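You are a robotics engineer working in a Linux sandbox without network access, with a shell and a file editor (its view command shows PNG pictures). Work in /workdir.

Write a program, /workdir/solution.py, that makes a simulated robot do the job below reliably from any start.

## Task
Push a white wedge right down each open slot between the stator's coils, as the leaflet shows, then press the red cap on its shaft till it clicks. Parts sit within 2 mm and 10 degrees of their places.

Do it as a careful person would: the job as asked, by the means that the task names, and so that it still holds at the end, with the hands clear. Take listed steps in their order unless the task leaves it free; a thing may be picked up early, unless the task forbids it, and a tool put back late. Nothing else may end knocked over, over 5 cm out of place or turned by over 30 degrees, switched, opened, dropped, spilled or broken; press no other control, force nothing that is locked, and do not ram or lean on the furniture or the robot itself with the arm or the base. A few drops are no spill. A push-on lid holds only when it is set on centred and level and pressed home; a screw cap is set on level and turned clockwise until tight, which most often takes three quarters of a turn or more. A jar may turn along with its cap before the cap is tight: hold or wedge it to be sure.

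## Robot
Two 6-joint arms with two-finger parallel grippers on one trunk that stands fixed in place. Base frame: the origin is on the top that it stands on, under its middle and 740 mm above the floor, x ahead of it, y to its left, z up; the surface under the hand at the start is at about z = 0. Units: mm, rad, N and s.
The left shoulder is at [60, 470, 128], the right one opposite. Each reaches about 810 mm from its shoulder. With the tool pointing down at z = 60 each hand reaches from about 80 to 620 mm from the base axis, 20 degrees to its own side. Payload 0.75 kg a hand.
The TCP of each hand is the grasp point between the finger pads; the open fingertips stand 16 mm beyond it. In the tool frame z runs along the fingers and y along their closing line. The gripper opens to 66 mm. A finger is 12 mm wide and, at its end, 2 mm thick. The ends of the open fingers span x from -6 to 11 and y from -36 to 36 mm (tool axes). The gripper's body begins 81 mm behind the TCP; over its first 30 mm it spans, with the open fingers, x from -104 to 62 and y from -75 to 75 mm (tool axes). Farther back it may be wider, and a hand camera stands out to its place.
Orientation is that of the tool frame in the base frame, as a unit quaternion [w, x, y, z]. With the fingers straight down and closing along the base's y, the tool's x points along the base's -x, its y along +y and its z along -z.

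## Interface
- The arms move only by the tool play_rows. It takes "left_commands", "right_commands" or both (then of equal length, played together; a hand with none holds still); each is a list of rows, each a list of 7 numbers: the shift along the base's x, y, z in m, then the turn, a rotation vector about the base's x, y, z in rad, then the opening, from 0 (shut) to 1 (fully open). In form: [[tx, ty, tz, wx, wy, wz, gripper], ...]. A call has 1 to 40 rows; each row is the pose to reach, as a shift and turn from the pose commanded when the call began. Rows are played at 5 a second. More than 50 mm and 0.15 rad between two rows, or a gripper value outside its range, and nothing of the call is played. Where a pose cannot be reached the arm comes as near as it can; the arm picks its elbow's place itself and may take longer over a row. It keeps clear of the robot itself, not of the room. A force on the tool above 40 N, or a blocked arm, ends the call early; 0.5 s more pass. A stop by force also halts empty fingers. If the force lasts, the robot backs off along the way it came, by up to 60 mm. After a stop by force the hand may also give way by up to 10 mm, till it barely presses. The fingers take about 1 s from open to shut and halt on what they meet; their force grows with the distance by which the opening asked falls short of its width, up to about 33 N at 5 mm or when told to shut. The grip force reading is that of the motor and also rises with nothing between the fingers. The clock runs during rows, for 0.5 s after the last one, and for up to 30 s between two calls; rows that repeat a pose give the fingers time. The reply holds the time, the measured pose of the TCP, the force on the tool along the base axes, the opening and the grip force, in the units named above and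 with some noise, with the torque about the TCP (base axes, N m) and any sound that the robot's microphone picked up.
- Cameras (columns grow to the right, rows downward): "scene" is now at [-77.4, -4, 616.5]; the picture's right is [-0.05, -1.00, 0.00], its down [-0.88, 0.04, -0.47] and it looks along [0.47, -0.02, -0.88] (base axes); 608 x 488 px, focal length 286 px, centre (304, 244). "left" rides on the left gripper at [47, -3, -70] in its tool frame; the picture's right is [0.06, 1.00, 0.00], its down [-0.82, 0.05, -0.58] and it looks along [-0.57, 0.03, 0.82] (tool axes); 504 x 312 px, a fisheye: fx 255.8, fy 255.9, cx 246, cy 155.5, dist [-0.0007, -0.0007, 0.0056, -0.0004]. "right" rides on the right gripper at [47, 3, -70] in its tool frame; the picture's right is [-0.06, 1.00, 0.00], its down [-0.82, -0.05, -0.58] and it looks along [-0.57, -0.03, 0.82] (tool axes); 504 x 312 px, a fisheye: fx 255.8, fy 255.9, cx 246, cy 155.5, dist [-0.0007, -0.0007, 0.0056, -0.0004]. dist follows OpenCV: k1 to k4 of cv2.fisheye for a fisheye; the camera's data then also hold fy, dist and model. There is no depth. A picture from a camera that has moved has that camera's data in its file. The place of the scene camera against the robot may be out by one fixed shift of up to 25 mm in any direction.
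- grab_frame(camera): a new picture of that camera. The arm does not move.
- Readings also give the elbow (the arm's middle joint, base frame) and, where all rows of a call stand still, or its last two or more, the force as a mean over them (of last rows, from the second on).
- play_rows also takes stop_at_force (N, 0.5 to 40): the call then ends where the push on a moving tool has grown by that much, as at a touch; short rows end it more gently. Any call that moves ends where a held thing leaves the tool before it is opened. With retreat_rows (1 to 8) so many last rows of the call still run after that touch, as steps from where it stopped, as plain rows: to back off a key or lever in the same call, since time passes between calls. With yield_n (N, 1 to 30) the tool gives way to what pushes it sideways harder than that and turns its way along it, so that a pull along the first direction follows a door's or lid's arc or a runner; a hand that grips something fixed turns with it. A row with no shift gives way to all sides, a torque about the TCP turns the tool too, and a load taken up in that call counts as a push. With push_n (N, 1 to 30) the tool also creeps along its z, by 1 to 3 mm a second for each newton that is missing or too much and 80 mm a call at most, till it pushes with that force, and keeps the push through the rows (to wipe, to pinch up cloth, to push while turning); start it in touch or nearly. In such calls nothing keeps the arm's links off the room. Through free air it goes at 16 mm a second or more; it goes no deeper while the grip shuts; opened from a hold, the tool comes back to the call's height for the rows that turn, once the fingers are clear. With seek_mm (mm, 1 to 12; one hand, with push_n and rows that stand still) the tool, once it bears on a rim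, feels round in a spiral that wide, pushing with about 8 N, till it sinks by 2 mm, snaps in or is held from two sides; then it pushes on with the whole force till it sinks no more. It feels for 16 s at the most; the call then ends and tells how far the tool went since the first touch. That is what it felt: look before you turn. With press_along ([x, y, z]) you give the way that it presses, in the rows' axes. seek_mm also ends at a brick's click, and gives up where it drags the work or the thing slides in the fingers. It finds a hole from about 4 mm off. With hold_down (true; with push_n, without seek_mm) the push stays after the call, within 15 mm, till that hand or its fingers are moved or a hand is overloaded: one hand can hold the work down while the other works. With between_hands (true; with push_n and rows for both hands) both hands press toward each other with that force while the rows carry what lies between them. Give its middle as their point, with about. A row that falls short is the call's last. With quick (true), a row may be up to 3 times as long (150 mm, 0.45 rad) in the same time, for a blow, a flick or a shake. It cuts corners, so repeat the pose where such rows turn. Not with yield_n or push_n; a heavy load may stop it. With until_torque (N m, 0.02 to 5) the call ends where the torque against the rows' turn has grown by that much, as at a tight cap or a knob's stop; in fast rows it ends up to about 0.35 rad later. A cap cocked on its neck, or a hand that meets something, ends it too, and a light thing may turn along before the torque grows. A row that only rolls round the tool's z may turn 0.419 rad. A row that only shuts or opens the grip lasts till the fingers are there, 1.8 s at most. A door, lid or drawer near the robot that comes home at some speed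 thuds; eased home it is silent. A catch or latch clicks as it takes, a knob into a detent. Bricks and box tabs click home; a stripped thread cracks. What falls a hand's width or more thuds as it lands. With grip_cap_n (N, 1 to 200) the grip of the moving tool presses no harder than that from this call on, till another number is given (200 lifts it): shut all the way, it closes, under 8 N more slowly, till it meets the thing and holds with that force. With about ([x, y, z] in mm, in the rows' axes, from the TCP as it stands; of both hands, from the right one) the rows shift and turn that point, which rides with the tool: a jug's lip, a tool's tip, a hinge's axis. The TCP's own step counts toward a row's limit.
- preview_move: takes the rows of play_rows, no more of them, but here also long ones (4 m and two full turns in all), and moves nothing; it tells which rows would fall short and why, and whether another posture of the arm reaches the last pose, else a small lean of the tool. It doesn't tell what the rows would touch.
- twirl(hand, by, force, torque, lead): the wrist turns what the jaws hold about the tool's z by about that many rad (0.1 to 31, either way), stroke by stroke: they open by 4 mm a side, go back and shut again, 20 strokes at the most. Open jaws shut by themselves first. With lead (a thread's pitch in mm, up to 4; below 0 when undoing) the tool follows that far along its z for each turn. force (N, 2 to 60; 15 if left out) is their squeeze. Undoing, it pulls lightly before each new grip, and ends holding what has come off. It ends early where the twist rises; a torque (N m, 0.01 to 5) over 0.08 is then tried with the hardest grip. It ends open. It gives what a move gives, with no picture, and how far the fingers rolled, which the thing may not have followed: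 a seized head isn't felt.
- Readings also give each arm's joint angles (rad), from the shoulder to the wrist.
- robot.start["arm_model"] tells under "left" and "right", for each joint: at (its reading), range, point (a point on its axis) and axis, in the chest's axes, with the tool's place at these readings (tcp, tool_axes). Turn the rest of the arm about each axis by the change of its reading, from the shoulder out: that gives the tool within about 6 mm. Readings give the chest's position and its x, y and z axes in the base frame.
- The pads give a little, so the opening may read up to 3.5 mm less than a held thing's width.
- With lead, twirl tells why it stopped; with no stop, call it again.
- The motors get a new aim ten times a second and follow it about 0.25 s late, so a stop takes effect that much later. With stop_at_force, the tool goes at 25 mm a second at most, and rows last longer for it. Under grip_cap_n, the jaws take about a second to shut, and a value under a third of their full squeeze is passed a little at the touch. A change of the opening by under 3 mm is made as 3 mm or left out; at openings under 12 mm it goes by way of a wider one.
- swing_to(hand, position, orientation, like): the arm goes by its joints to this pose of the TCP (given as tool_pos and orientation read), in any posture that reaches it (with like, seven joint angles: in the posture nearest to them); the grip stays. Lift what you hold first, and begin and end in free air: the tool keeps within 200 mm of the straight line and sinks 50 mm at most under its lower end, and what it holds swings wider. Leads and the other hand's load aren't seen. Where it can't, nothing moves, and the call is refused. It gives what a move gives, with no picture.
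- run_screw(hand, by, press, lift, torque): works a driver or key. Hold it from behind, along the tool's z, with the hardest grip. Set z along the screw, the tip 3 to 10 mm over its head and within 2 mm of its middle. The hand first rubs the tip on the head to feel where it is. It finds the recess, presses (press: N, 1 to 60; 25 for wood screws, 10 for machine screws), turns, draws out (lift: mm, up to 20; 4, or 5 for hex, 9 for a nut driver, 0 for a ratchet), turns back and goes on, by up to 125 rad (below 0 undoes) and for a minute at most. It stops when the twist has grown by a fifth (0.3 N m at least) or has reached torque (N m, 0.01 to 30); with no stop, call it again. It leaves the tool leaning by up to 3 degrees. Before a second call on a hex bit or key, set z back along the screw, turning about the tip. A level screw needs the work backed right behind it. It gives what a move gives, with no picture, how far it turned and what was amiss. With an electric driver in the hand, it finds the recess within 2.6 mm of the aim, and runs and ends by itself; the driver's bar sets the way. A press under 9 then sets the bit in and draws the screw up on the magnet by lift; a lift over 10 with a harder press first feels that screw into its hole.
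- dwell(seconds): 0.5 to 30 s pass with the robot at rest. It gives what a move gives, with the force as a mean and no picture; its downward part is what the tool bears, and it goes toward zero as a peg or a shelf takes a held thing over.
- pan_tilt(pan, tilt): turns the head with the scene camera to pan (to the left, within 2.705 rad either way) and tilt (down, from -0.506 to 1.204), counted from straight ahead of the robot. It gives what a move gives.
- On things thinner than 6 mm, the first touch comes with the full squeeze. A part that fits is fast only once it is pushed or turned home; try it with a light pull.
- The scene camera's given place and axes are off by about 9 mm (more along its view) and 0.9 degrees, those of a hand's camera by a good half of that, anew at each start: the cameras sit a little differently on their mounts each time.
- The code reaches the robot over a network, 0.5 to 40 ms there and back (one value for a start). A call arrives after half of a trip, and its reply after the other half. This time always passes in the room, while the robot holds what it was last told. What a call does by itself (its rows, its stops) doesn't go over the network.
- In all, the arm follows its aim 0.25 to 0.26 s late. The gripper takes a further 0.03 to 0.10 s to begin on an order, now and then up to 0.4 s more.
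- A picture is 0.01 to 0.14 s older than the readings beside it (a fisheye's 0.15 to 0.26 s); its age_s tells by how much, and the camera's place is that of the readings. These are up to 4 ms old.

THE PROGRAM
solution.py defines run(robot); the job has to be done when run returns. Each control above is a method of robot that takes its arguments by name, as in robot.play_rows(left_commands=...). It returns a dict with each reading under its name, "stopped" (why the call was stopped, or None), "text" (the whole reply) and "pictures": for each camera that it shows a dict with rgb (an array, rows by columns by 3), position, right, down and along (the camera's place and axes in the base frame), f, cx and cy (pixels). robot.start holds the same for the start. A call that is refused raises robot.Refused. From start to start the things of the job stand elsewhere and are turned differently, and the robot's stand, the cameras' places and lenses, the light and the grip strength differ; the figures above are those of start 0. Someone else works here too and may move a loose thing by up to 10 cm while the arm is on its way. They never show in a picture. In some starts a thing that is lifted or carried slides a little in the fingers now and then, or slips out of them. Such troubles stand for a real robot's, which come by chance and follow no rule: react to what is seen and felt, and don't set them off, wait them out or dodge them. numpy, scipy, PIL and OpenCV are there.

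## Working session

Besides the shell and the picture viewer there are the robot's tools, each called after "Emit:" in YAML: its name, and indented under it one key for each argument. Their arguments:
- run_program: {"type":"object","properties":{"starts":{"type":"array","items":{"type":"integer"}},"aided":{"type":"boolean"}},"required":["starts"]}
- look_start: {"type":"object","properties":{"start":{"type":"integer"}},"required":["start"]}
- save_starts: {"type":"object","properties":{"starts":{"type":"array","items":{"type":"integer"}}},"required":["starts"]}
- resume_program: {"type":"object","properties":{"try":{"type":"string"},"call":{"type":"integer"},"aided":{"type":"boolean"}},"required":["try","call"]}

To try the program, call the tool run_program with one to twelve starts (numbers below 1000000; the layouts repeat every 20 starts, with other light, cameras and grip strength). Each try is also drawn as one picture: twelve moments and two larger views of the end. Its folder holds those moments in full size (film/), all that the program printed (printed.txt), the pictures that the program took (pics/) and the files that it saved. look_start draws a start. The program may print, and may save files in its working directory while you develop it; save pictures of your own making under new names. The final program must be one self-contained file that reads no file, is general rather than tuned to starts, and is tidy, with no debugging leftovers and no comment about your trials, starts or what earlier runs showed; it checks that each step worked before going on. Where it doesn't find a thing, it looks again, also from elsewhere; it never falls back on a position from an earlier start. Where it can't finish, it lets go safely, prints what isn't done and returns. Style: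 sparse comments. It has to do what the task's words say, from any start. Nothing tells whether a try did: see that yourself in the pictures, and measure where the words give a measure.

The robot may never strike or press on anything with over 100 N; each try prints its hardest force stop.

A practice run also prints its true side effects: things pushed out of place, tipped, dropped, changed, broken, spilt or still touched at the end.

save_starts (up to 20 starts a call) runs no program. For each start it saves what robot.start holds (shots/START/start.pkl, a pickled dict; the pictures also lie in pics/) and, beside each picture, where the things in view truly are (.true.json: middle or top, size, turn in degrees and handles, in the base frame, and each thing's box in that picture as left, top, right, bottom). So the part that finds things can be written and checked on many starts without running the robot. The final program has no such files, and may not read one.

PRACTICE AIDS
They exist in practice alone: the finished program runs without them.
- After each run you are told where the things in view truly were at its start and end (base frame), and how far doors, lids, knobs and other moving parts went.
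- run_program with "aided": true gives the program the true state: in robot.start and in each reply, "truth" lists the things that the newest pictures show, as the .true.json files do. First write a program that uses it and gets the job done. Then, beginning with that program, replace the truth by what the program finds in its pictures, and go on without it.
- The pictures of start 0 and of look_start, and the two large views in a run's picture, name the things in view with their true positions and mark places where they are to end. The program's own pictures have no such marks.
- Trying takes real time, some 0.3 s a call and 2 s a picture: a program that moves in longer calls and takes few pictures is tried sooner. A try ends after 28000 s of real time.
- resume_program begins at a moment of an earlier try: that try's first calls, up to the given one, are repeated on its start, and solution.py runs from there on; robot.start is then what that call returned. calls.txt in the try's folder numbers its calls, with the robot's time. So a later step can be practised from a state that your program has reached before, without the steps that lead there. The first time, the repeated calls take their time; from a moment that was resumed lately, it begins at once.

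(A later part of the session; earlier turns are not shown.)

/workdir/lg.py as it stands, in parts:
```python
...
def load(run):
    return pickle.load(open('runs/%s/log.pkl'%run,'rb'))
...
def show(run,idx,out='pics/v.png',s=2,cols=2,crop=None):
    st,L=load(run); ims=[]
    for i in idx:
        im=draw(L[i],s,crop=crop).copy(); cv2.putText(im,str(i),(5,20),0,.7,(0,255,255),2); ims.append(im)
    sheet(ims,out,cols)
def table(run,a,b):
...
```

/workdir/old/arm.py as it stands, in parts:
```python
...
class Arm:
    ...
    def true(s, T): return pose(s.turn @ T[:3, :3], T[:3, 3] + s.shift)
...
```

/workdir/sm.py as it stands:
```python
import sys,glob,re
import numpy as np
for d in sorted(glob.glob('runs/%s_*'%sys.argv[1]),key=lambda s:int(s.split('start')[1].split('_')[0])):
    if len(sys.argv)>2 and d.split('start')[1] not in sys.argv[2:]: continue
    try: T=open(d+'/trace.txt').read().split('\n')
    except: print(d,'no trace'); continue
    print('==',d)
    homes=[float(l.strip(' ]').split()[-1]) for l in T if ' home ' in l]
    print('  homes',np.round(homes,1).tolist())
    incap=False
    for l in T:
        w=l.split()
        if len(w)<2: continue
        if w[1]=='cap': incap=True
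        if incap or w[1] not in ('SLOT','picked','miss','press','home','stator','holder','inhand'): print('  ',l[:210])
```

```bash
cd /workdir && sed -n 1,330p p3.py
```

```text
# ---------------------------------------------------------------- working over the stator

HAND = np.array([(x, y, z) for x in np.linspace(-104, 62, 15) for y in (-30, -15, 0, 15, 30) for z in (-81, -140)]
                + [(x, y, z) for x in (-35, 0, 35) for y in (-75, -50, 50, 75) for z in (-81, -140)]
                + [(x, y, -55) for x in (-25, 30, 65) for y in (-25, 0, 25)]
                + [(x * (1 + k), y * (1 + 1.6 * k), TIP_Z - 35 * k) for x in (-9, 12) for y in (-16, 16) for k in (0, 1, 2)])
FINGERTIPS = pose(DOWN @ rz(np.pi), [PAD_X, 0, TIP_Z])


def grasp(height, lean):
    """The tool in the frame of an upright thing: camera toward its x, fingertips at that height."""
    return shift(z=height) @ pose(ry(lean)) @ inv(FINGERTIPS)


class Stator:
    def __init__(self, T):
        self.T = T
        self.corrections = {}

    def slot(self, k):
        return self.T @ pose(rz(k * PITCH)) @ shift(x=SLOT_R)

    def sight(self, arm):
        """Corrects the arm's pose by a picture of the stator; returns that picture, or None."""
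        view = arm.look()
        fit = fit_stator(view, inv(view.cam) @ self.T)
        if fit.share < .62:
            fit = max(fit, search_stator(view, self.T), key=lambda f: f.count)
        note(fit=fit, S=self.T)  #D
        if fit.count < 35 or fit.share < .35:
            say('no stator', fit.count, fit.share)  #D
            return None
        arm.anchor(self.T, fit.T)
        self.corrections[arm] = arm.correction
        view.cam = self.T @ inv(fit.T)
        return view

    def clearance(self, G):
        """Room between the hand at G and the stator, its shaft and the head's post."""
        X = apply(G, HAND)
        r = norm(X[:, :2] - self.T[:2, 3])
        return min(np.maximum(r - 72, X[:, 2] - CORE_Z - COIL_TOP).min(),
                   np.maximum(r - 12, X[:, 2] - CORE_Z - SHAFT_TOP).min(), norm(X[:, :2]).min() - 30)


class Descent:
    """Brings a frame that rides with the tool (held) down on a target on the stator.

    The last stretch is made by the shoulder alone, which moves the tool almost plumb at this height,
    while friction holds the other joints.
    """

    SHOULDER = np.array([0., 1, 0, 0, 0, 0])

    def __init__(self, arm, stator, target, held):
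        self.arm, self.stator, self.target, self.held = arm, stator, target, held
        self.lever = norm((target[:3, 3] - arm.chain.shoulder)[:2])

    def above(self, z):
        return self.target @ shift(z=z) @ inv(self.held)

    def place(self, q=None):
        T = self.arm.T if q is None else self.arm.corrected(self.arm.chain.forward(q))
        return (inv(self.target) @ T @ self.held)[:3, 3]

    @property
    def height(self):
        return self.place()[2]

    def lowered(self, q, z):
        for _ in range(3):
            q = q + self.SHOULDER * (self.place(q)[2] - z) / self.lever
        return q

    def miss(self, z):
        return self.place(self.lowered(self.arm.q, z))[:2]

    def sight(self):
        view = self.stator.sight(self.arm) or self.stator.sight(self.arm)
        if view is None:
            raise Stuck('the stator does not show in the %s camera' % self.arm.side)
        note(held=self.held)  #D
        return view

    def line_up(self, meet, hover, within, looks=8):
        """Hovers so that going down will be on target at the height meet."""
        def good(slack=1.):
            return np.all(abs(self.miss(meet)) < np.multiply(within, slack)) and -2.2 < self.height - hover < 8

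        for _ in range(looks):
            if good():
                return True
            self.arm.regain_command()
            for _ in range(6):
                self.arm.land(self.lowered(self.arm.joints(self.above(meet - 3), self.arm.q), hover))
                if good(1.2):
                    break
            self.sight()
        return good(1.5)

    def press(self, z, beyond, q=None):
        """Goes down to z and aims so much deeper, which the soft arm turns into a push."""
        arm = self.arm
        q = arm.q if q is None else q
        start, end = (arm.aim(self.lowered(q, h), self.SHOULDER) for h in (self.height, z))
        start[1] = max(start[1], arm.command[1])
        end += np.array([0, 1, .2, 0, 0, 0]) * beyond / self.lever
        n = 2 + int(abs(end - start)[1] * self.lever / 4)
        arm.play([*np.linspace(start, end, n), end])
        say('  press', round(z, 1), beyond, self.place(), arm.force.round(0))  #D


class Holder:
    def __init__(self, arm, T):
        self.arm, self.T = arm, T
        self.correction = None
        self.states = None

    def stock(self):
        return [y for y in POCKETS if self.states.get(y)]

    def sight(self, pocket):
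        """Corrects the arm's pose by a picture of the holder; False if that or the pocket's wedge is gone."""
        view = self.arm.look()
        fit = fit_holder(view, inv(view.cam) @ self.T,
                         {y: full for y, full in self.states.items() if y != pocket or self.arm.opening})
        note(fit=fit)  #D
        jump = norm((self.T @ inv(fit.T) - view.cam)[:3, 3])
        if fit.share < .3 or fit.count < 40 or jump > 25:
            say('no holder', fit.count, fit.share, jump)  #D
            return False
        self.arm.anchor(self.T, fit.T)
        self.correction = self.arm.correction
        return pocket_states(view, fit.T).get(pocket, True)


# ---------------------------------------------------------------- the job

class Job:
    GRIP_DEPTH = 10.5

    def __init__(self, robot):
        self.robot = robot
        self.arms = []
        self.arms += [Arm(robot, side, self.arms) for side in ('left', 'right')]
        self.stator = None
        self.holders = {}
        self.todo = ['the wedges', 'the cap']

    def scene_views(self, first=None):
        if first:
            yield View(first)
        for arm in self.arms:
            arm.park()
        for pan, tilt in ((0, 1.1), (.5, 1.1), (-.5, 1.1), (0, .8)):
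            self.robot.pan_tilt(pan=pan, tilt=tilt)
            yield View(self.robot.grab_frame(camera='scene')['pictures']['scene'])

    def nearest_arms(self, p):
        return sorted(self.arms, key=lambda arm: norm(p[:2] - arm.chain.shoulder[:2]))

    def use(self, arm):
        for other in self.arms:
            if other is not arm:
                other.park()

    def look_down(self, arm, p, z, toward, correction=None):
        """Puts the open hand at height z, with p in good view and the camera on that side of it."""
        self.use(arm)
        arm.opening = FULL_GAP
        back = .3 * (z + 70 - p[2]) - 47 + (35 if p[2] > 50 else 0)
        arm.travel(pose(rz(toward + np.pi) @ DOWN, polar(back, toward, z) + [p[0], p[1], 0]), correction)

    def overview(self, arm, turn=0):
        self.look_down(arm, self.stator.T[:3, 3], 210, arm.sign * np.pi / 2 + turn, self.stator.corrections.get(arm))

    # ------------------------------------------------------------ finding things

    def find_stator(self):
        for scene in self.scene_views(self.robot.start['pictures']['scene']):
            for p in stator_spots(scene):
                self.stator, arm = Stator(pose(t=p)), self.nearest_arms(p)[0]
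                self.overview(arm)
                view = arm.look()
                fit = search_stator(view, self.stator.T)
                fit = max((fit_stator(view, fit.T @ pose(rz(k * PITCH)), (2, 1.5)) for k in range(-4, 4)),
                          key=lambda f: f.count)
                note(fit=fit)  #D
                say('stator', fit.count, fit.share, [a.fingers.share for a in self.arms])  #D
                if fit.count > 90 and fit.share > .5:
                    self.stator.T = levelled(view.cam @ fit.T, CORE_Z)
                    arm.anchor(self.stator.T, fit.T)
                    self.stator.corrections[arm] = arm.correction
                    return
        raise Stuck('the stator is not to be found')

    def open_slots(self):
        """Slots without a seated wedge, in the leaflet's order: counter-clockwise from the wedged ones."""
        ratio = np.full(16, np.nan)
        for turn in (0, .5, -.5):
            for arm in sorted(self.arms, key=lambda arm: norm((arm.T - self.stator.T)[:2, 3])):
                self.overview(arm, turn)
                view = self.stator.sight(arm)
                if view:
                    ratio = np.fmin(ratio, wedge_tops(view, inv(view.cam) @ self.stator.T))
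            if not np.isnan(ratio).any():
                break
        else:
            raise Stuck('not all slots can be seen')
        say('tops', ratio.round(1))  #D
        wedged = ratio > .55
        first = max(range(16), key=lambda k: np.cumprod(wedged[(k - 1 - np.arange(16)) % 16]).sum())
        return [k % 16 for k in range(first, first + 16) if not wedged[k % 16]]

    def find_holder(self, arm):
        first = None if arm in self.holders else self.robot.start['pictures']['scene']
        for scene in self.scene_views(first):
            spots = [T for T, _ in holder_spots(scene, [250, 0], 500) if arm.sign * (T - self.stator.T)[1, 3] > 0]
            for T in spots:
                for _ in range(3):
                    T = T @ pose(rz(np.pi * (T[1, 0] * arm.sign < 0)))
                    self.look_down(arm, T[:3, 3], TRAVEL_Z, bearing(T[:, 0]), self.stator.corrections.get(arm))
                    view = arm.look()
                    seen = holder_spots(view, T[:2, 3], 240)
                    if not seen:
                        break
                    T, length = min(seen, key=lambda spot: norm((spot[0] - T)[:3, 3]))
                    T = T @ pose(rz(np.pi * (T[1, 0] * arm.sign < 0)))
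                    fit = fit_holder(view, inv(view.cam) @ T, {}, (12, 8, 4, 2))
                    states = pocket_states(view, fit.T)
                    fit = fit_holder(view, fit.T, states, (4, 2, 2))
                    note(fit=fit)  #D
                    say('holder', length, fit.count, fit.share, states)  #D
                    if fit.share > .5 and len(states) == len(POCKETS):
                        holder = self.holders[arm] = Holder(arm, levelled(view.cam @ fit.T, 0))
                        arm.anchor(holder.T, fit.T)
                        holder.correction, holder.states = arm.correction, pocket_states(view, fit.T)
                        return
        raise Stuck('the holder on the %s is not to be found' % arm.side)

    # ------------------------------------------------------------ wedges

    def wedge_lean(self, arm, foot, slot):
        """The least lean of the hand with which it clears the stator at the holder and reaches the slot."""
        kept, arm.correction = arm.correction, self.stator.corrections.get(arm, arm.correction)
        for lean in np.radians([0, 4, 8, 12, 16, 20]):
            hold = grasp(WEDGE_LENGTH - self.GRIP_DEPTH, lean)
            if self.stator.clearance(foot @ hold) > 12 and \
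                    arm.chain.stretch(arm.uncorrected(slot @ hold)) < arm.MAX_STRETCH - 4:
                break
        arm.correction = kept
        return lean

    def pick_wedge(self, arm, slot):
        """The pose in the tool frame of a wedge drawn from the arm's holder, or None."""
        holder = self.holders[arm]
        y = max(holder.stock(), key=abs)
        foot = holder.T @ shift(y=y, z=WEDGE_FOOT)
        lean = self.wedge_lean(arm, foot, slot)
        goal = foot @ grasp(WEDGE_LENGTH - self.GRIP_DEPTH, lean)
        self.use(arm)
        arm.opening = 22
        arm.travel(shift(z=28) @ goal, holder.correction)
        if not holder.sight(y):
            self.find_holder(arm)
            return None
        arm.move(goal, pace=9)
        for _ in range(4):
            if np.all(abs(offset(goal, arm.T)[3:]) < [1.4, 1.6, 1.2]):
                break
            arm.land(arm.joints(goal, arm.q), 0)
        arm.grip(0)
        if not 4.5 < arm.gap < 8:
            say('no grip', arm.gap)  #D
            arm.grip(22)
            arm.rise(30)
            self.find_holder(arm)
            return None
        holder.sight(y)
        held = inv(arm.T) @ foot
        held = pose(ry(np.arctan2(-held[0, 2], -held[2, 2])) @ FINGERTIPS[:3, :3], held[:3, 3] * [1, 0, 1])
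        arm.rise(32)
        holder.states[y] = False
        fit = fit_wedge(arm.look(), inv(arm.mount) @ held, (4, 2.5, 1.5), (.01, .015, .01, .6, .8, .3))
        note(fit=fit, held=held, tag='lifted')  #D
        say('picked', y, 'lean', round(np.degrees(lean)), held[:3, 3], offset(held, arm.mount @ fit.T) * [57, 57, 57, 1, 1, 1], round(fit.share, 2), arm.gap)  #D
        return arm.mount @ fit.T

    def start_wedge(self, arm, slot, held):
        """Sets the held wedge into the slot as deep as the fingers allow; returns the height of its top."""
        down = Descent(arm, self.stator, slot, held)
        arm.travel(down.above(18), self.stator.corrections.get(arm))
        for _ in range(4):
            if arm.gap < 4:
                raise Stuck('a wedge fell')
            down.sight()
            down.line_up(-1, 9, .45)
            q = arm.q
            say('  miss', down.miss(-1))  #D
            down.press(-4, 6)
            if -1.5 < down.height < 3:
                down.press(-4, 12, q)
            if down.height < -1.5:
                break
            down.sight()
            say('  MISS', down.place())  #D
            arm.move(down.above(16), pace=8)
        else:
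            raise Stuck('a wedge does not enter its slot')
        deepest = COIL_TOP - apply(inv(held), FINGERTIPS[:3, 3])[2]
        for beyond in (12, 22, 30):
            down.press(deepest, beyond)
            if down.height < deepest + 3:
                break
            arm.relax()
        down.sight()
        top = down.height + WEDGE_LENGTH
        arm.relax()
        arm.grip(15)
        return top

    def push_home(self, arm, slot, top):
        down = Descent(arm, self.stator, slot @ shift(x=1), FINGERTIPS)
        for attempt in range(5):
            arm.move(shift(z=top + 9 - down.height) @ arm.T, down.above(top + 9), pace=8)
            if arm.opening:
                arm.grip(0)
            down.sight()
```

```bash
cd /workdir && sed -n '331,$p' p3.py
```

```text
            down.line_up(top - 4, top + 5, [2, 1.2], 3)
            q = arm.q
            for beyond in (6, 12, 19, 26)[:3 + attempt]:
                down.press(COIL_TOP, beyond, q)
                down.sight()
                top = down.height
                if top < COIL_TOP + 1 or arm.force[2] > 28:
                    break
            say('  home', down.place())  #D
            if top < COIL_TOP + 1.2:
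                break
        arm.rise(16)
        return top < COIL_TOP + 1.2

    def wedge_slot(self, k, arms):
        slot = self.stator.slot(k)
        for _ in range(5):
            for arm in arms:
                if arm not in self.stator.corrections:
                    self.overview(arm)
                    self.stator.sight(arm)
                if arm not in self.holders:
                    self.find_holder(arm)
                if self.holders[arm].stock():
                    break
            else:
                raise Stuck('no wedge is left')
            say('SLOT', k, arm.side)  #D
            held = self.pick_wedge(arm, slot)
            if held is not None:
                return self.push_home(arm, slot, self.start_wedge(arm, slot, held))
        return False

    # ------------------------------------------------------------ the cap

    CAP_GRIP = 9.0
    CAP_SQUEEZE = 3

    def cap_grasps(self, p):
        """Ways (arm, camera's side, lean) to take the cap at p, best first."""
        ways = []
        for arm in self.arms:
            home = bearing(arm.chain.shoulder - p)
            for turn in np.radians(np.arange(-135, 136, 15)):
                for lean in np.radians([0, 10, 20, 30, 40]):
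                    G = pose(rz(home + turn), p) @ grasp(self.CAP_GRIP, lean)
                    room = min(self.stator.clearance(shift(z=z) @ G) for z in (0, 30, 60, 90))
                    far = max(arm.chain.stretch(shift(z=50) @ G) - 570, 0)
                    cost = 5 * max(18 - room, 0) + 3 * far + 60 * lean + 8 * abs(turn) + norm(arm.chain.shoulder - p) / 20
                    ways.append((cost, arm, home + turn, lean))
        return [way[1:] for way in sorted(ways, key=lambda way: way[0])]

    def sight_cap(self, arm, p):
        """Where the hand's camera sees the cap near p, or None."""
        view = arm.look()
        spots = cap_spots(view, p, 130, 1)
        if not spots:
            return None
        fit = fit_cap(view, inv(view.cam) @ pose(t=min(spots, key=lambda s: norm(s - p))))
        note(fit=fit, tag='cap')  #D
        say('cap', (view.cam @ fit.T)[:3, 3], fit.count, fit.share)  #D
        return (view.cam @ fit.T)[:3, 3] if fit.share > .5 and fit.count > 15 else None

    def find_cap(self):
        for scene in self.scene_views():
            for p in cap_spots(scene, [250, 0], 450, 2):
                arm, toward, _ = self.cap_grasps(p)[0]
                self.look_down(arm, p, TRAVEL_Z, toward, self.stator.corrections.get(arm))
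                p = self.sight_cap(arm, p)
                if p is not None:
                    return p * [1, 1, 0]
        raise Stuck('the cap is not to be found')

    def reach_cap(self, arm, p, hold):
        """Brings the open fingers down around the cap; returns where it stands, or None if it is gone."""
        self.use(arm)
        arm.opening = 40
        arm.travel(pose(t=p + [0, 0, 40]) @ hold, self.stator.corrections.get(arm))
        for step in range(4):
            seen = self.sight_cap(arm, p)
            if seen is None or norm(seen - p) > (8 if step else 25):
                return None
            p, goal = seen, pose(t=seen) @ hold
            if np.all(abs(offset(goal, arm.T)[3:]) < [1.3, 2.5, 2]):
                break
            if step:
                arm.land(arm.joints(goal, arm.q), 0)
            else:
                arm.move(shift(z=24) @ goal, goal, pace=9)
        return p

    def cap_in_hand(self, arm, view, held):
        fit = fit_cap(view, inv(arm.mount) @ held, (14, 8, 4, 2, 2), (.01, .03, .001, 2, 1, 1.5), arm.gap + .2)
        note(fit2=fit)  #D
        say('cap held', held[:3, 3], offset(held, arm.mount @ fit.T) * [57, 57, 57, 1, 1, 1], fit.count, fit.share, arm.gap)  #D
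        return arm.mount @ fit.T if fit.share > .35 else held

    def pick_cap(self):
        for _ in range(6):
            p = self.find_cap()
            arm, toward, lean = self.cap_grasps(p)[0]
            say('cap grasp', arm.side, np.degrees([toward, lean]))  #D
            p = self.reach_cap(arm, p, pose(rz(toward)) @ grasp(self.CAP_GRIP, lean))
            if p is None:
                continue
            arm.grip(0, force=4)
            held = inv(arm.T) @ pose(rz(toward), p)
            held[1, 3] = 0
            if arm.gap > 12:
                arm.rise(25)
            if arm.gap > 12:
                return arm, self.cap_in_hand(arm, arm.look(), held)
            say('cap gap', arm.gap)  #D
            arm.grip(40)
        raise Stuck('the cap cannot be picked up')

    def shaft(self, arm):
        centre = self.stator.T[:3, 3]
        return pose(rz(bearing(arm.chain.shoulder - centre)), centre + [0, 0, SHAFT_TOP])

    def start_cap(self, arm, held):
        """Slides the held cap down the shaft and lets go; False if it fell on the way."""
        down = Descent(arm, self.stator, self.shaft(arm), held)
        arm.travel(down.above(18), self.stator.corrections.get(arm))
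        for _ in range(5):
            if arm.gap < 12:
                return False
            down.held = self.cap_in_hand(arm, down.sight(), down.held)
            down.line_up(-1, 5, .7)
            say('  miss', down.miss(-1))  #D
            down.press(-7, 2)
            if arm.gap > 12 and down.height < -4:
                break
            down.sight()  #D
            say('  MISS', down.place())  #D
            arm.rise(14 - down.height)
        else:
            raise Stuck('the cap does not go onto the shaft')
        arm.grip(0, force=15)
        down.press(1 - CAP_BORE_DEPTH, 5)
        down.sight()
        arm.relax()
        arm.grip(36)
        return True

    def click_cap(self, arm):
        down = Descent(arm, self.stator, self.shaft(arm), FINGERTIPS)
        home = CAP_HEIGHT - CAP_BORE_DEPTH
        for _ in range(3):
            arm.move(shift(z=CAP_HEIGHT + 8 - down.height) @ arm.T, down.above(CAP_HEIGHT + 8), pace=10)
            arm.grip(0)
            down.sight()
            down.line_up(home, CAP_HEIGHT + 4, 2, 3)
            q = arm.q
            for beyond in (10, 18, 26, 33, 40):
                down.press(home, beyond, q)
                if arm.clicked or not arm.command_known:
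                    break
            down.sight()
            say('cap top', down.place(), arm.clicked)  #D
            if arm.clicked and down.height < home + 2:
                break
        seated = arm.clicked and down.height < home + 2
        arm.rise(25)
        return seated

    def fit_cap(self):
        for _ in range(3):
            arm, held = self.pick_cap()
            arm.clicked = False
            if self.start_cap(arm, held):
                return self.click_cap(arm)
        return False

    # ------------------------------------------------------------ the whole

    def work(self):
        self.find_stator()
        slots = self.open_slots()
        arms = self.nearest_arms(self.stator.slot(slots[0])[:3, 3] - self.stator.T[:3, 3])
        slots = slots[:LIMIT]  #D
        for k in slots:
            self.wedge_slot(k, arms)
        if LIMIT: self.open_slots()
        self.fit_cap()
        for arm in self.arms:
            arm.park()


def run(robot):
    job = Job(robot)
    try:
        job.work()
    except (Stuck, robot.Refused) as why:
        print('Not done:', why)
```

```bash
cd /workdir && python3 sm.py 019 1 2 18 19 | head -150; python3 - <<'E'
from lg import *
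st,L=load('019_start1')
table('019_start1',15,34)
for i in (23,25,29):
    print(i,L[i]['r']['stopped'],L[i]['r']['text'])
E
```

```text
== runs/019_start1
  homes []
   15 tops [1.4 1.  1.6 0.  0.  0.  0.  0.1 0.2 0.  0.  0.1 0.  0.  1.6 1.6]
   20 cap [125.31  17.67  -0.64] 33 0.87
   20 cap grasp left [113.22  30.  ]
   22 cap [118.04  15.24  -1.96] 58 0.84
   24 cap [119.49  15.05  -2.68] 74 0.77
   26 cap [119.26  15.66  -2.55] 81 0.84
   28 cap [119.44  15.03  -3.6 ] 79 0.85
   30 cap gap 0.00
   38 cap [125.1   18.12  -0.83] 29 0.76
   38 cap grasp left [113.2  30. ]
   40 cap [118.47  14.67  -2.67] 57 0.83
   42 cap [119.4   14.87  -3.19] 73 0.76
   44 cap [119.08  15.52  -2.52] 84 0.88
   46 cap [118.76  15.06  -4.52] 75 0.84
   48 cap gap 0.00
   56 cap [125.44  18.4   -0.08] 34 0.89
   56 cap grasp left [113.25  30.  ]
   58 cap [118.54  14.47  -3.4 ] 59 0.87
   60 cap [118.95  15.44  -2.98] 71 0.74
   62 cap [118.73  15.49  -2.99] 77 0.82
   64 cap [118.74  14.97  -4.22] 71 0.82
   66 cap gap 0.00
   74 cap [124.56  17.4   -1.06] 34 0.89
   74 cap grasp left [113.12  30.  ]
   76 cap [118.71  14.59  -2.93] 58 0.84
   78 cap [119.3   15.43  -2.78] 82 0.83
   80 cap [119.05  15.04  -2.85] 82 0.87
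   82 cap [118.81  15.21  -3.54] 80 0.90
   84 cap gap 0.00
   92 cap [125.33  18.33  -1.2 ] 32 0.84
   92 cap grasp left [113.23  30.  ]
   94 cap [118.26  14.96  -2.18] 50 0.74
   96 cap [119.4   15.12  -2.79] 79 0.82
   98 cap [119.44  15.32  -2.5 ] 79 0.82
   100 cap [118.58  14.85  -3.47] 74 0.82
   102 cap gap 0.00
   110 cap [125.25  18.47  -0.31] 34 0.89
   110 cap grasp left [113.22  30.  ]
   112 cap [118.29  14.68  -2.46] 53 0.78
   114 cap [119.32  15.44  -2.89] 74 0.77
   116 cap [118.83  15.43  -2.87] 79 0.84
   118 cap [118.51  15.43  -3.74] 69 0.79
   120 cap gap 0.00
== runs/019_start2
  homes []
   15 tops [1.5 1.4 1.3 0.2 0.  0.  0.  0.1 0.  0.  0.  0.  0.  0.  1.8 1.5]
   20 cap [245.03 -70.72   0.05] 36 0.95
   20 cap grasp right [-114.86   20.  ]
   22 cap [235.63 -69.6   -0.97] 62 0.85
   24 cap [235.29 -69.18  -1.31] 94 0.84
   27 cap held [ 6.57  0.   23.72] [-0.19 -3.63 -0.   -0.37 -0.01 -0.26] 44 0.75 19.00
   29 cap held [ 6.31  0.01 24.09] [-0.33 -1.   -0.    0.15 -0.02 -0.04] 44 0.77 19.00
   31   miss [-0.31 -0.61]
   32   press -7 2 [-0.82 -0.42 -7.36] [-0. -1.  3.]
   34   press -18.80 5 [ -0.93  -0.49 -19.34] [ -8. -17.   0.]
   59   press 4.20 10 [ 3.59 -0.17  6.63] [ -5. -11.   8.]
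   60 !! ['press', 'click_cap'] ['heard: snap']
   60   press 4.20 18 [ 3.45 -0.02  5.84] [-1. -2. 17.]
   61 cap top [3.11 0.09 4.6 ] True
== runs/019_start18
  homes []
   15 tops [1.3 1.5 1.2 0.1 0.  0.  0.  0.1 0.1 0.1 0.1 0.  0.  0.  1.6 1.7]
   20 cap [ 151.88 -142.4    -0.8 ] 28 0.78
   20 cap grasp right [-75.68   0.  ]
   22 cap [ 157.28 -141.5     0.57] 46 0.96
   24 cap [ 159.13 -140.32    0.28] 75 0.83
   27 cap held [ 2.16  0.   24.05] [ 0.67  0.35 -0.   -0.13  0.06  1.19] 35 0.71 17.50
   29 cap held [ 2.04 -0.06 22.86] [ 0.24  1.77 -0.    0.48 -0.05  1.53] 36 0.75 17.50
   34   miss [ 0.19 -0.4 ]
   35   press -7 2 [-0.32 -0.52 -3.95] [-2. -6.  8.]
   36   MISS [-0.33 -0.02 -4.26]
   38 cap held [ 2.52  0.02 21.33] [-0.    0.16  0.    1.55 -0.13  3.02] 32 0.67 19.80
   42   miss [0.66 0.33]
   43   press -7 2 [ 0.08 -0.26 -3.96] [ -7. -16.   1.]
   44   MISS [ 0.3  -0.15 -4.12]
   46 cap held [ 4.19  0.21 18.38] [-0.29 -1.85 -0.    0.6   0.24  3.09] 27 0.57 19.80
   48   miss [0.28 0.16]
   49   press -7 2 [ 0.47 -0.22 -3.53] [ -4. -10.   4.]
   50   MISS [ 0.47  0.07 -4.13]
   52 cap held [ 4.92  0.03 15.31] [ 0.14 -1.43 -0.    0.26  0.17  2.11] 26 0.57 19.80
   56   miss [-0.09 -0.14]
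   57   press -7 2 [-0.08  0.16 -4.26] [ -6. -14.   3.]
   59   press -18.80 5 [-0.56  0.2  -5.52] [-2. -4. 18.]
   68   press 4.20 10 [ 1.22  1.95 19.82] [ -8. -19.  17.]
   69   press 4.20 18 [ 1.75  1.67 18.64] [ -8. -20.  24.]
   70   press 4.20 26 [ 1.94  1.69 17.36] [-1. -4. 37.]
   71 !! ['press', 'click_cap'] ['stopped in row 3 (right hand): the force on the tool passed its limit at 40 N (the readings are from after the stop); the commanded pose is now the measured one']
   71   press 4.20 33 [ 1.85  1.16 14.89] [4. 9. 4.]
   72 cap top [ 2.    1.71 14.38] False
   79   press 4.20 10 [-0.71  0.78  5.03] [-3. -8. 11.]
   80   press 4.20 18 [-1.16  0.8   4.93] [-3. -6. 17.]
   81 !! ['press', 'click_cap'] ['heard: snap']
   81   press 4.20 26 [-1.4   1.06  4.25] [ 2.  0. 27.]
   82 cap top [-1.23  1.19  3.89] True
== runs/019_start19
  homes []
   15 tops [1.5 1.5 1.4 0.1 0.  0.  0.  0.1 0.1 0.  0.1 0.  0.  0.  1.4 1.5]
   20 cap [ 300.8  -100.37   -0.49] 34 0.85
   20 cap grasp right [-123.08   30.  ]
   22 cap [289.16 -94.22   1.11] 57 0.83
   29 cap [ 300.83 -100.     -0.48] 33 0.82
   29 cap grasp right [-123.06   30.  ]
   31 cap [289.16 -94.49   1.89] 52 0.75
   38 cap [ 300.54 -100.      0.31] 32 0.80
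   38 cap grasp right [-123.03   30.  ]
   40 cap [288.95 -94.91   2.5 ] 56 0.81
   47 cap [ 300.69 -100.14   -0.15] 36 0.90
   47 cap grasp right [-123.05   30.  ]
   49 cap [289.03 -93.98   1.94] 53 0.77
   56 cap [ 301.09 -100.08   -0.58] 32 0.80
   56 cap grasp right [-123.09   30.  ]
   58 cap [289.46 -93.59   1.46] 48 0.70
   65 cap [300.87 -99.94  -0.11] 32 0.80
   65 cap grasp right [-123.06   30.  ]
   67 cap [289.16 -94.37   2.01] 53 0.77
15 grab_frame ['sight', 'open_slots', 'work']
16 play_rows ['move', 'travel', 'park'] 33.0 left [326.7 363.7 261.3] [10. -5.  2.] 66.0 0.0
17 pan_tilt ['find_cap', 'pick_cap', 'fit_cap'] 34.1 left [326.7 363.7 261.3] [ 8. -6.  3.] 66.0 0.0
18 grab_frame ['find_cap', 'pick_cap', 'fit_cap']
19 play_rows ['move', 'travel', 'look_down'] 38.0 left [ 96.   48.  198.8] [ 0. 14. -7.] 66.0 0.1
20 grab_frame ['sight_cap', 'find_cap', 'pick_cap']
21 play_rows ['move', 'travel', 'reach_cap'] 42.0 left [120.3  15.   65.8] [ 0. -2.  5.] 40.0 0.1
22 grab_frame ['sight_cap', 'reach_cap', 'pick_cap']
23 play_rows ['move', 'reach_cap', 'pick_cap'] 44.2 left [114.1  12.7  28.8] [ 1. -3.  6.] 40.0 0.0
24 grab_frame ['sight_cap', 'reach_cap', 'pick_cap']
25 play_rows ['land', 'reach_cap', 'pick_cap'] 45.0 left [112.3  12.6  28.9] [ 2. -3.  0.] 40.0 0.1
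26 grab_frame ['sight_cap', 'reach_cap', 'pick_cap']
27 play_rows ['land', 'reach_cap', 'pick_cap'] 47.0 left [111.    6.2  38.3] [-0.  2.  9.] 40.0 0.0
28 grab_frame ['sight_cap', 'reach_cap', 'pick_cap']
29 play_rows ['land', 'reach_cap', 'pick_cap'] 48.2 left [109.6   4.4  45.7] [-0.  3.  4.] 40.0 0.0
30 play_rows ['grip', 'pick_cap', 'fit_cap'] 51.1 left [109.5   4.3  45.2] [0. 4. 4.] 0.0 0.0
31 play_rows ['grip', 'pick_cap', 'fit_cap'] 53.3 left [109.4   4.1  45.3] [-0. -6.  0.] 40.0 0.1
32 play_rows ['move', 'travel', 'park'] 55.6 left [109.4   3.4 207.4] [ 1.  0. -8.] 40.0 0.2
33 swing_to ['travel', 'park', 'scene_views'] 56.4 left [109.3   4.2 208.2] [-1.  0. -4.] 40.0 0.0
23 None time_s: 44.2
left_tool_pos: [114.1, 12.7, 28.8]
left_orientation: [0.209, 0.535, 0.81, -0.12]
left_contact_force: [0.7, -2.7, 5.6]
left_wrist_torque: [0.31, -0.04, 0.15]
left_finger_gap: 40.0
left_finger_force: 0.0
left_joint angles: [1.539, 0.293, 0.0, 1.974, -0.452, 0.469, 0.737]
left_elbow: [65.0, 326.1, 398.1]
left hand out of reach, approached as far as the arm can: row 8 (row 8: the arm would meet the robot's body; short by 5.0 mm and 0.0 rad)
right_tool_pos: [313.5, -385.6, 264.3]
right_orientation: [-0.012, -0.664, 0.746, 0.049]
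right_contact_force: [11.6, 3.8, 5.0]
right_wrist_torque: [0.18, -0.33, -0.03]
right_finger_gap: 66.0
right_finger_force: 0.1
right_joint angles: [0.264, -0.257, 0.0, 1.73, 0.079, 1.735, -1.182]
right_elbow: [42.0, -475.0, 433.1]
left joints allow a turn about the tool's z of: [0.0, 0.0]
chest position: [0.0, -0.1, 128.3]
chest axes: [[1.0, 0.0, 0.0], [0.0, 1.0, 0.0], [0.0, 0.0, 1.0]]
head pan, tilt: [0.002, 1.101]
25 None time_s: 45.0
left_tool_pos: [112.3, 12.6, 28.9]
left_orientation: [0.209, 0.533, 0.811, -0.121]
left_contact_force: [1.7, -2.9, 0.1]
left_wrist_torque: [0.02, 0.07, 0.09]
left_finger_gap: 40.0
left_finger_force: 0.1
left_joint angles: [1.543, 0.293, 0.0, 1.974, -0.457, 0.468, 0.749]
left_elbow: [64.1, 325.9, 398.1]
left hand out of reach, approached as far as the arm can: row 1 (row 1: the arm would meet the robot's body; short by 26.0 mm and 0.07 rad)
right_tool_pos: [313.5, -385.6, 264.3]
right_orientation: [-0.012, -0.664, 0.746, 0.049]
right_contact_force: [11.7, 4.0, 6.1]
right_wrist_torque: [0.17, -0.35, -0.02]
right_finger_gap: 66.0
right_finger_force: 0.0
right_joint angles: [0.264, -0.257, 0.0, 1.73, 0.079, 1.735, -1.182]
right_elbow: [42.0, -475.0, 433.1]
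left joints allow a turn about the tool's z of: [0.175, -2.269]
chest position: [0.0, -0.1, 128.3]
chest axes: [[1.0, 0.0, 0.0], [0.0, 1.0, 0.0], [0.0, 0.0, 1.0]]
head pan, tilt: [0.002, 1.101]
29 None time_s: 48.2
left_tool_pos: [109.6, 4.4, 45.7]
left_orientation: [0.216, 0.517, 0.816, -0.141]
left_contact_force: [-0.5, 3.4, 3.9]
left_wrist_torque: [0.12, -0.1, 0.04]
left_finger_gap: 40.0
left_finger_force: 0.0
left_joint angles: [1.55, 0.269, 0.0, 1.955, -0.445, 0.473, 0.771]
left_elbow: [63.0, 333.0, 401.0]
left hand out of reach, approached as far as the arm can: row 3 (row 3: the arm would meet the robot's body; short by 3.0 mm and 0.0 rad)
right_tool_pos: [313.5, -385.7, 264.3]
right_orientation: [-0.012, -0.664, 0.746, 0.049]
right_contact_force: [11.9, 4.4, 5.1]
right_wrist_torque: [0.17, -0.33, -0.04]
right_finger_gap: 66.0
right_finger_force: 0.1
right_joint angles: [0.264, -0.257, 0.0, 1.73, 0.079, 1.735, -1.182]
right_elbow: [42.0, -475.0, 433.1]
left joints allow a turn about the tool's z of: [0.349, -2.269]
chest position: [0.0, -0.1, 128.3]
chest axes: [[1.0, 0.0, 0.0], [0.0, 1.0, 0.0], [0.0, 0.0, 1.0]]
head pan, tilt: [0.002, 1.101]
```

```bash
cd /workdir && ls shots | tr '\n' ' '; ls shots/1 shots/1/pics; python3 - <<'E'
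import json,glob
for s in range(20):
    f=glob.glob(f'shots/{s}/pics/*scene*.true.json')
    if not f: continue
    d=json.load(open(f[0]))
    if s==0: print(json.dumps(d)[:1200])
    things=d if isinstance(d,list) else d.get('things',d)
    out=[]
    for t in things:
        n=t.get('name')
        if 'wedge' in n and 'holder' not in n: continue
        out.append((n,[round(x) for x in t.get('middle',t.get('top',[]))]))
    print(s,out)
E
grep -l preview runs/*/calls.txt | head
```

```text
0 1 10 11 12 13 14 15 16 17 18 19 2 3 4 5 6 7 8 9 shots/1:
pics
start.pkl

shots/1/pics:
000_left.json
000_left.png
000_left.true.json
000_right.json
000_right.png
000_right.true.json
000_scene.json
000_scene.png
000_scene.true.json
{"time_s": 0.0, "things": [{"name": "hard slot wedge", "centre": [166.0, 273.0, 22.0], "size": [3.0, 7.0, 31.0], "yaw": -113.0, "tilt": 0, "foot_top_z": [6.0, 37.0]}, {"name": "hard slot wedge", "centre": [203.0, 257.0, 22.0], "size": [3.0, 7.0, 31.0], "yaw": -113.0, "tilt": 0, "foot_top_z": [6.0, 37.0]}, {"name": "hard slot wedge", "centre": [240.0, 241.0, 22.0], "size": [3.0, 7.0, 31.0], "yaw": -113.0, "tilt": 0, "foot_top_z": [6.0, 37.0]}, {"name": "hard slot wedge", "centre": [276.0, 226.0, 22.0], "size": [3.0, 7.0, 31.0], "yaw": -113.0, "tilt": 0, "foot_top_z": [6.0, 37.0]}, {"name": "hard slot wedge", "centre": [313.0, 210.0, 22.0], "size": [3.0, 7.0, 31.0], "yaw": -113.0, "tilt": 0, "foot_top_z": [6.0, 37.0]}, {"name": "hard slot wedge", "centre": [350.0, 194.0, 22.0], "size": [3.0, 7.0, 31.0], "yaw": -113.0, "tilt": 0, "foot_top_z": [6.0, 37.0]}, {"name": "hard slot wedge", "centre": [113.0, -254.0, 22.0], "size": [3.0, 7.0, 31.0], "yaw": -81.0, "tilt": 0, "foot_top_z": [6.0, 37.0]}, {"name": "hard slot wedge", "centre": [152.0, -248.0, 22.0],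 "size": [3.0, 7.0, 31.0], "yaw": -81.0, "tilt": 0, "foot_top_z": [6.0, 37.0]}, {"name": "hard slot wedge", "centre": [192.0, -242.0,
0 [('shaft cap', []), ('wedge holder', []), ('wedge holder', []), ('wedging leaflet', [])]
1 [('shaft cap', []), ('wedge holder', []), ('wedge holder', []), ('wedging leaflet', [])]
2 [('shaft cap', []), ('wedge holder', []), ('wedge holder', []), ('wedging leaflet', [])]
3 [('shaft cap', []), ('wedge holder', []), ('wedge holder', []), ('wedging leaflet', [])]
4 [('shaft cap', []), ('wedge holder', []), ('wedge holder', [])]
5 [('shaft cap', []), ('wedge holder', []), ('wedge holder', []), ('wedging leaflet', [])]
6 [('shaft cap', []), ('wedge holder', []), ('wedge holder', []), ('wedging leaflet', [])]
7 [('shaft cap', []), ('wedge holder', []), ('wedge holder', []), ('wedging leaflet', [])]
8 [('shaft cap', []), ('wedge holder', []), ('wedging leaflet', []), ('wedge holder', [])]
9 [('shaft cap', []), ('wedge holder', []), ('wedge holder', [])]
10 [('shaft cap', []), ('wedge holder', []), ('wedge holder', []), ('wedging leaflet', [])]
11 [('shaft cap', []), ('wedge holder', []), ('wedge holder', []), ('wedging leaflet', [])]
12 [('shaft cap', []), ('wedge holder', []), ('wedge holder', []), ('wedging leaflet', [])]
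13 [('shaft cap', []), ('wedge holder', []), ('wedging leaflet', []), ('wedge holder', [])]
14 [('shaft cap', []), ('wedge holder', []), ('wedge holder', []), ('wedging leaflet', [])]
15 [('shaft cap', []), ('wedge holder', []), ('wedge holder', [])]
16 [('shaft cap', []), ('wedge holder', []), ('wedge holder', []), ('wedging leaflet', [])]
17 [('shaft cap', []), ('wedge holder', []), ('wedge holder', []), ('wedging leaflet', [])]
18 [('shaft cap', []), ('wedge holder', []), ('wedge holder', []), ('wedging leaflet', [])]
19 [('shaft cap', []), ('wedge holder', []), ('wedge holder', [])]
```

View /workdir/start0/pics/000_scene.png

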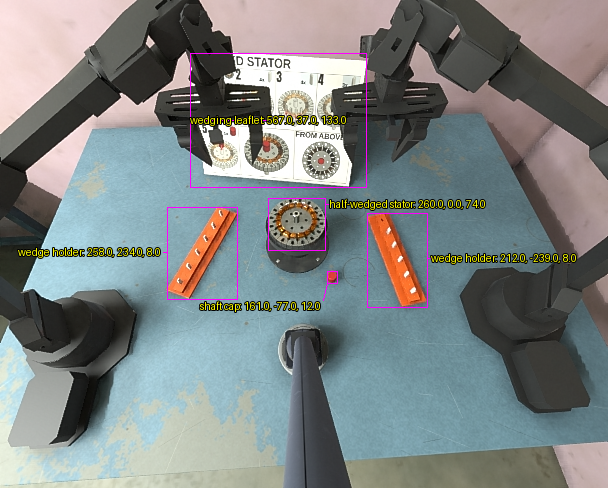

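```bash
cd /workdir && python3 - <<'E'
import json,glob
for s in range(20):
    seen={}
    for f in glob.glob(f'shots/{s}/pics/*.true.json'):
        for t in json.load(open(f))['things']:
            n=t['name']
            if n=='hard slot wedge': continue
            seen[(n[-6:],tuple(int(x) for x in t['centre'][:2]),t.get('yaw'))]=1
    print(s,sorted(seen))
E
ls pics | head -50
```

```text
0 [('eaflet', (567, 37), -100.0), ('ft cap', (161, -77), -105.0), ('holder', (212, -239), -81.0), ('holder', (258, 234), -113.0), ('stator', (260, 0), -90.0)]
1 [('eaflet', (567, 52), -98.0), ('ft cap', (109, 7), -78.0), ('holder', (181, -221), -85.0), ('holder', (269, 174), -114.0), ('stator', (260, 0), -90.0)]
2 [('eaflet', (573, -2), -78.0), ('ft cap', (231, -74), 23.0), ('holder', (198, 195), -101.0), ('holder', (286, -172), -73.0), ('stator', (310, 50), -90.0)]
3 [('eaflet', (617, 9), -90.0), ('ft cap', (148, -57), -96.0), ('holder', (327, 202), -105.0), ('holder', (348, -223), -88.0), ('stator', (360, 0), -90.0)]
4 [('ft cap', (161, 19), -90.0), ('holder', (272, 210), -61.0), ('holder', (352, -222), -86.0), ('stator', (360, 0), -90.0)]
5 [('eaflet', (526, 40), -81.0), ('ft cap', (140, -141), 4.0), ('holder', (208, 181), -119.0), ('holder', (226, -233), -95.0), ('stator', (260, 0), -90.0)]
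6 [('eaflet', (650, 102), -95.0), ('ft cap', (174, 20), -103.0), ('holder', (331, 214), -70.0), ('holder', (386, -189), -115.0), ('stator', (360, 0), -90.0)]
7 [('eaflet', (665, -106), -99.0), ('ft cap', (168, 11), -58.0), ('holder', (270, -213), -71.0), ('holder', (374, 134), -88.0), ('stator', (360, 0), -90.0)]
8 [('eaflet', (592, 98), -106.0), ('ft cap', (100, 5), -50.0), ('holder', (180, 245), -88.0), ('holder', (332, -187), -87.0), ('stator', (310, 50), -90.0)]
9 [('ft cap', (161, 43), 87.0), ('holder', (160, -253), 101.0), ('holder', (178, 166), 93.0), ('stator', (140, -50), 90.0)]
10 [('eaflet', (621, 3), -83.0), ('ft cap', (273, -123), -62.0), ('holder', (280, 227), -63.0), ('holder', (298, -206), -94.0), ('stator', (360, 0), -90.0)]
11 [('eaflet', (609, 27), -80.0), ('ft cap', (117, 64), -145.0), ('holder', (202, 238), -106.0), ('holder', (304, -186), -107.0), ('stator', (310, 50), -90.0)]
12 [('eaflet', (519, 121), -91.0), ('ft cap', (140, -75), 0.0), ('holder', (245, 232), -79.0), ('holder', (315, -176), -80.0), ('stator', (260, 0), -90.0)]
13 [('eaflet', (545, 115), -101.0), ('ft cap', (89, -81), -116.0), ('holder', (183, 223), -87.0), ('holder', (325, -237), -69.0), ('stator', (260, 0), -90.0)]
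14 [('eaflet', (665, -104), -81.0), ('ft cap', (259, -89), 175.0), ('holder', (268, 177), -90.0), ('holder', (303, -195), -88.0), ('stator', (360, 0), -90.0)]
15 [('ft cap', (165, 93), -11.0), ('holder', (140, 248), 83.0), ('holder', (162, -227), 73.0), ('stator', (140, 0), 90.0)]
16 [('eaflet', (575, -174), -96.0), ('ft cap', (199, -51), -86.0), ('holder', (202, -259), -101.0), ('holder', (296, 190), -111.0), ('stator', (310, -50), -90.0)]
17 [('eaflet', (609, -12), -89.0), ('ft cap', (86, -107), -87.0), ('holder', (255, 232), -98.0), ('holder', (299, -206), -97.0), ('stator', (260, 0), -90.0)]
18 [('eaflet', (544, 5), -103.0), ('ft cap', (158, -130), -100.0), ('holder', (207, 232), -94.0), ('holder', (233, -241), -73.0), ('stator', (260, 0), -90.0)]
19 [('ft cap', (291, -103), -101.0), ('holder', (225, 210), -117.0), ('holder', (277, -224), -99.0), ('stator', (360, 0), -90.0)]
a.png
all_scene.png
b.png
c.png
o0.png
o1.png
o5.png
v.png
v2.png
z0.png
```

```bash
cd /workdir && cat > t7.py <<'E'
import sys
from lg import *
st,L=load(sys.argv[1])
for i in range(int(sys.argv[2]),len(L)):
    e=L[i]; r=e.get('r')
    if not r: continue
    tr=r.get('truth'); 
    if isinstance(tr,dict): tr=tr.get('things')
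    c=[t for t in (tr or []) if 'cap' in t['name']]
    side=e.get('side') or 'left'
    print(i,e['call'],e['who'][1:3],[(t['centre'],t['tilt'],t['foot_top_z'],t['size']) for t in c], r.get(side+'_finger_gap'), r.get(side+'_finger_force'))
E
python3 t7.py 019_start18 24; python3 - <<'E'
from lg import *
show('019_start18',[27,36,44,60,72,82],s=2,cols=3,crop=(110,80,400,312))
E
```

```text
24 grab_frame ['sight_cap', 'reach_cap'] [([158.0, -130.0, 12.0], 0, [0.0, 24.0], [21.0, 21.0, 24.0])] None None
25 play_rows ['grip', 'pick_cap'] [([156.0, -131.0, 12.0], 1, [0.0, 24.0], [21.0, 21.0, 24.0])] 16.0 0.9
26 play_rows ['move', 'rise'] [([158.0, -131.0, 37.0], 0, [25.0, 49.0], [21.0, 21.0, 24.0])] 17.5 4.2
27 grab_frame ['pick_cap', 'fit_cap'] [([158.0, -131.0, 37.0], 0, [25.0, 49.0], [21.0, 21.0, 24.0])] None None
28 play_rows ['move', 'travel'] [([260.0, 0.0, 172.0], 1, [160.0, 184.0], [21.0, 21.0, 24.0])] 17.5 5.3
29 grab_frame ['sight', 'sight'] [([260.0, 0.0, 172.0], 1, [160.0, 184.0], [21.0, 21.0, 24.0])] None None
30 play_rows ['land', 'line_up'] [([261.0, 1.0, 149.0], 3, [137.0, 162.0], [21.0, 21.0, 24.0])] 19.8 4.5
31 grab_frame ['sight', 'sight'] [([261.0, 1.0, 149.0], 3, [137.0, 162.0], [21.0, 21.0, 24.0])] None None
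32 play_rows ['land', 'line_up'] [([260.0, 1.0, 150.0], 3, [137.0, 162.0], [21.0, 21.0, 24.0])] 19.8 4.6
33 play_rows ['land', 'line_up'] [([261.0, 1.0, 151.0], 3, [138.0, 164.0], [21.0, 21.0, 24.0])] 19.8 5.2
34 grab_frame ['sight', 'sight'] [([261.0, 1.0, 151.0], 3, [138.0, 164.0], [21.0, 21.0, 24.0])] None None
35 play_rows ['press', 'start_cap'] [([261.0, 1.0, 143.0], 9, [129.0, 157.0], [21.0, 21.0, 24.0])] 19.8 5.2
36 grab_frame ['sight', 'sight'] [([261.0, 1.0, 143.0], 9, [129.0, 157.0], [21.0, 21.0, 24.0])] None None
37 play_rows ['move', 'rise'] [([261.0, 2.0, 160.0], 9, [146.0, 174.0], [21.0, 21.0, 24.0])] 19.8 5.1
38 grab_frame ['sight', 'sight'] [([261.0, 2.0, 160.0], 9, [146.0, 174.0], [21.0, 21.0, 24.0])] None None
39 play_rows ['land', 'line_up'] [([261.0, 2.0, 149.0], 8, [135.0, 163.0], [21.0, 21.0, 24.0])] 19.8 4.5
40 grab_frame ['sight', 'sight'] [([261.0, 2.0, 149.0], 8, [135.0, 163.0], [21.0, 21.0, 24.0])] None None
41 play_rows ['land', 'line_up'] [([261.0, 1.0, 149.0], 8, [135.0, 163.0], [21.0, 21.0, 24.0])] 19.8 4.8
42 grab_frame ['sight', 'sight'] [([261.0, 1.0, 149.0], 8, [135.0, 163.0], [21.0, 21.0, 24.0])] None None
43 play_rows ['press', 'start_cap'] [([261.0, 2.0, 144.0], 12, [129.0, 159.0], [21.0, 21.0, 24.0])] 19.8 5.0
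44 grab_frame ['sight', 'sight'] [([261.0, 2.0, 144.0], 12, [129.0, 159.0], [21.0, 21.0, 24.0])] None None
45 play_rows ['move', 'rise'] [([262.0, 3.0, 161.0], 11, [146.0, 176.0], [21.0, 21.0, 24.0])] 19.8 4.7
46 grab_frame ['sight', 'sight'] [([262.0, 3.0, 161.0], 11, [146.0, 176.0], [21.0, 21.0, 24.0])] None None
47 play_rows ['land', 'line_up'] [([261.0, 2.0, 151.0], 8, [137.0, 165.0], [21.0, 21.0, 24.0])] 19.8 5.0
48 grab_frame ['sight', 'sight'] [([261.0, 2.0, 151.0], 8, [137.0, 165.0], [21.0, 21.0, 24.0])] None None
49 play_rows ['press', 'start_cap'] [([261.0, 2.0, 144.0], 11, [129.0, 158.0], [21.0, 21.0, 24.0])] 19.8 5.3
50 grab_frame ['sight', 'sight'] [([261.0, 2.0, 144.0], 11, [129.0, 158.0], [21.0, 21.0, 24.0])] None None
51 play_rows ['move', 'rise'] [([261.0, 2.0, 160.0], 11, [146.0, 175.0], [21.0, 21.0, 24.0])] 19.8 5.1
52 grab_frame ['sight', 'sight'] [([261.0, 2.0, 160.0], 11, [146.0, 175.0], [21.0, 21.0, 24.0])] None None
53 play_rows ['land', 'line_up'] [([260.0, 1.0, 152.0], 8, [138.0, 165.0], [21.0, 21.0, 24.0])] 19.8 4.1
54 grab_frame ['sight', 'sight'] [([260.0, 1.0, 152.0], 8, [138.0, 165.0], [21.0, 21.0, 24.0])] None None
55 play_rows ['land', 'line_up'] [([261.0, 2.0, 150.0], 8, [136.0, 164.0], [21.0, 21.0, 24.0])] 19.8 5.0
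56 grab_frame ['sight', 'sight'] [([261.0, 2.0, 150.0], 8, [136.0, 164.0], [21.0, 21.0, 24.0])] None None
57 play_rows ['press', 'start_cap'] [([261.0, 2.0, 145.0], 14, [130.0, 160.0], [21.0, 21.0, 24.0])] 19.8 5.5
58 play_rows ['grip', 'start_cap'] [([261.0, 2.0, 145.0], 14, [129.0, 160.0], [21.0, 21.0, 24.0])] 19.4 15.6
59 play_rows ['press', 'start_cap'] [([261.0, 2.0, 144.0], 13, [129.0, 159.0], [21.0, 21.0, 24.0])] 19.4 15.4
60 grab_frame ['sight', 'sight'] [([261.0, 2.0, 144.0], 13, [129.0, 159.0], [21.0, 21.0, 24.0])] None None
61 play_rows ['relax', 'start_cap'] [([261.0, 2.0, 144.0], 12, [129.0, 159.0], [21.0, 21.0, 24.0])] 19.4 14.7
62 play_rows ['grip', 'start_cap'] [([261.0, 2.0, 144.0], 12, [129.0, 159.0], [21.0, 21.0, 24.0])] 36.5 0.1
63 play_rows ['move', 'click_cap'] [([261.0, 2.0, 144.0], 12, [129.0, 159.0], [21.0, 21.0, 24.0])] 36.5 0.1
64 play_rows ['grip', 'click_cap'] [([261.0, 2.0, 144.0], 12, [129.0, 159.0], [21.0, 21.0, 24.0])] 0.0 22.8
65 grab_frame ['sight', 'sight'] [([261.0, 2.0, 144.0], 12, [129.0, 159.0], [21.0, 21.0, 24.0])] None None
66 play_rows ['land', 'line_up'] [([261.0, 2.0, 144.0], 12, [129.0, 159.0], [21.0, 21.0, 24.0])] 0.0 22.7
67 grab_frame ['sight', 'sight'] [([261.0, 2.0, 144.0], 12, [129.0, 159.0], [21.0, 21.0, 24.0])] None None
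68 play_rows ['press', 'click_cap'] [([262.0, 1.0, 143.0], 13, [129.0, 158.0], [21.0, 21.0, 24.0])] 0.0 23.5
69 play_rows ['press', 'click_cap'] [([261.0, 1.0, 143.0], 11, [128.0, 157.0], [21.0, 21.0, 24.0])] 0.0 22.9
70 play_rows ['press', 'click_cap'] [([261.0, 1.0, 142.0], 10, [128.0, 155.0], [21.0, 21.0, 24.0])] 0.0 22.8
71 play_rows ['press', 'click_cap'] [([260.0, 0.0, 131.0], 0, [119.0, 143.0], [21.0, 21.0, 24.0])] 0.0 0.1
72 grab_frame ['sight', 'sight'] [([260.0, 0.0, 131.0], 0, [119.0, 143.0], [21.0, 21.0, 24.0])] None None
73 play_rows ['move', 'click_cap'] [([260.0, 0.0, 131.0], 0, [119.0, 143.0], [21.0, 21.0, 24.0])] 0.0 0.1
74 play_rows ['grip', 'click_cap'] [([260.0, 0.0, 131.0], 0, [119.0, 143.0], [21.0, 21.0, 24.0])] 0.0 0.0
75 grab_frame ['sight', 'sight'] [([260.0, 0.0, 131.0], 0, [119.0, 143.0], [21.0, 21.0, 24.0])] None None
76 swing_to ['line_up', 'click_cap'] [([260.0, 0.0, 131.0], 0, [119.0, 143.0], [21.0, 21.0, 24.0])] 66.1 0.0
77 play_rows ['land', 'line_up'] [([260.0, 0.0, 131.0], 0, [119.0, 143.0], [21.0, 21.0, 24.0])] 0.0 0.1
78 grab_frame ['sight', 'sight'] [([260.0, 0.0, 131.0], 0, [119.0, 143.0], [21.0, 21.0, 24.0])] None None
79 play_rows ['press', 'click_cap'] [([260.0, 0.0, 131.0], 0, [119.0, 143.0], [21.0, 21.0, 24.0])] 0.0 0.1
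80 play_rows ['press', 'click_cap'] [([260.0, 1.0, 131.0], 0, [118.0, 143.0], [21.0, 21.0, 24.0])] 0.0 0.3
81 play_rows ['press', 'click_cap'] [([260.0, 1.0, 130.0], 1, [117.0, 142.0], [21.0, 21.0, 24.0])] 0.0 0.0
82 grab_frame ['sight', 'sight'] [([260.0, 1.0, 130.0], 1, [117.0, 142.0], [21.0, 21.0, 24.0])] None None
83 play_rows ['move', 'rise'] [([260.0, 1.0, 130.0], 0, [118.0, 142.0], [21.0, 21.0, 24.0])] 0.0 0.1
84 play_rows ['move', 'travel'] [([260.0, 1.0, 130.0], 0, [118.0, 142.0], [21.0, 21.0, 24.0])] 0.0 0.1
```

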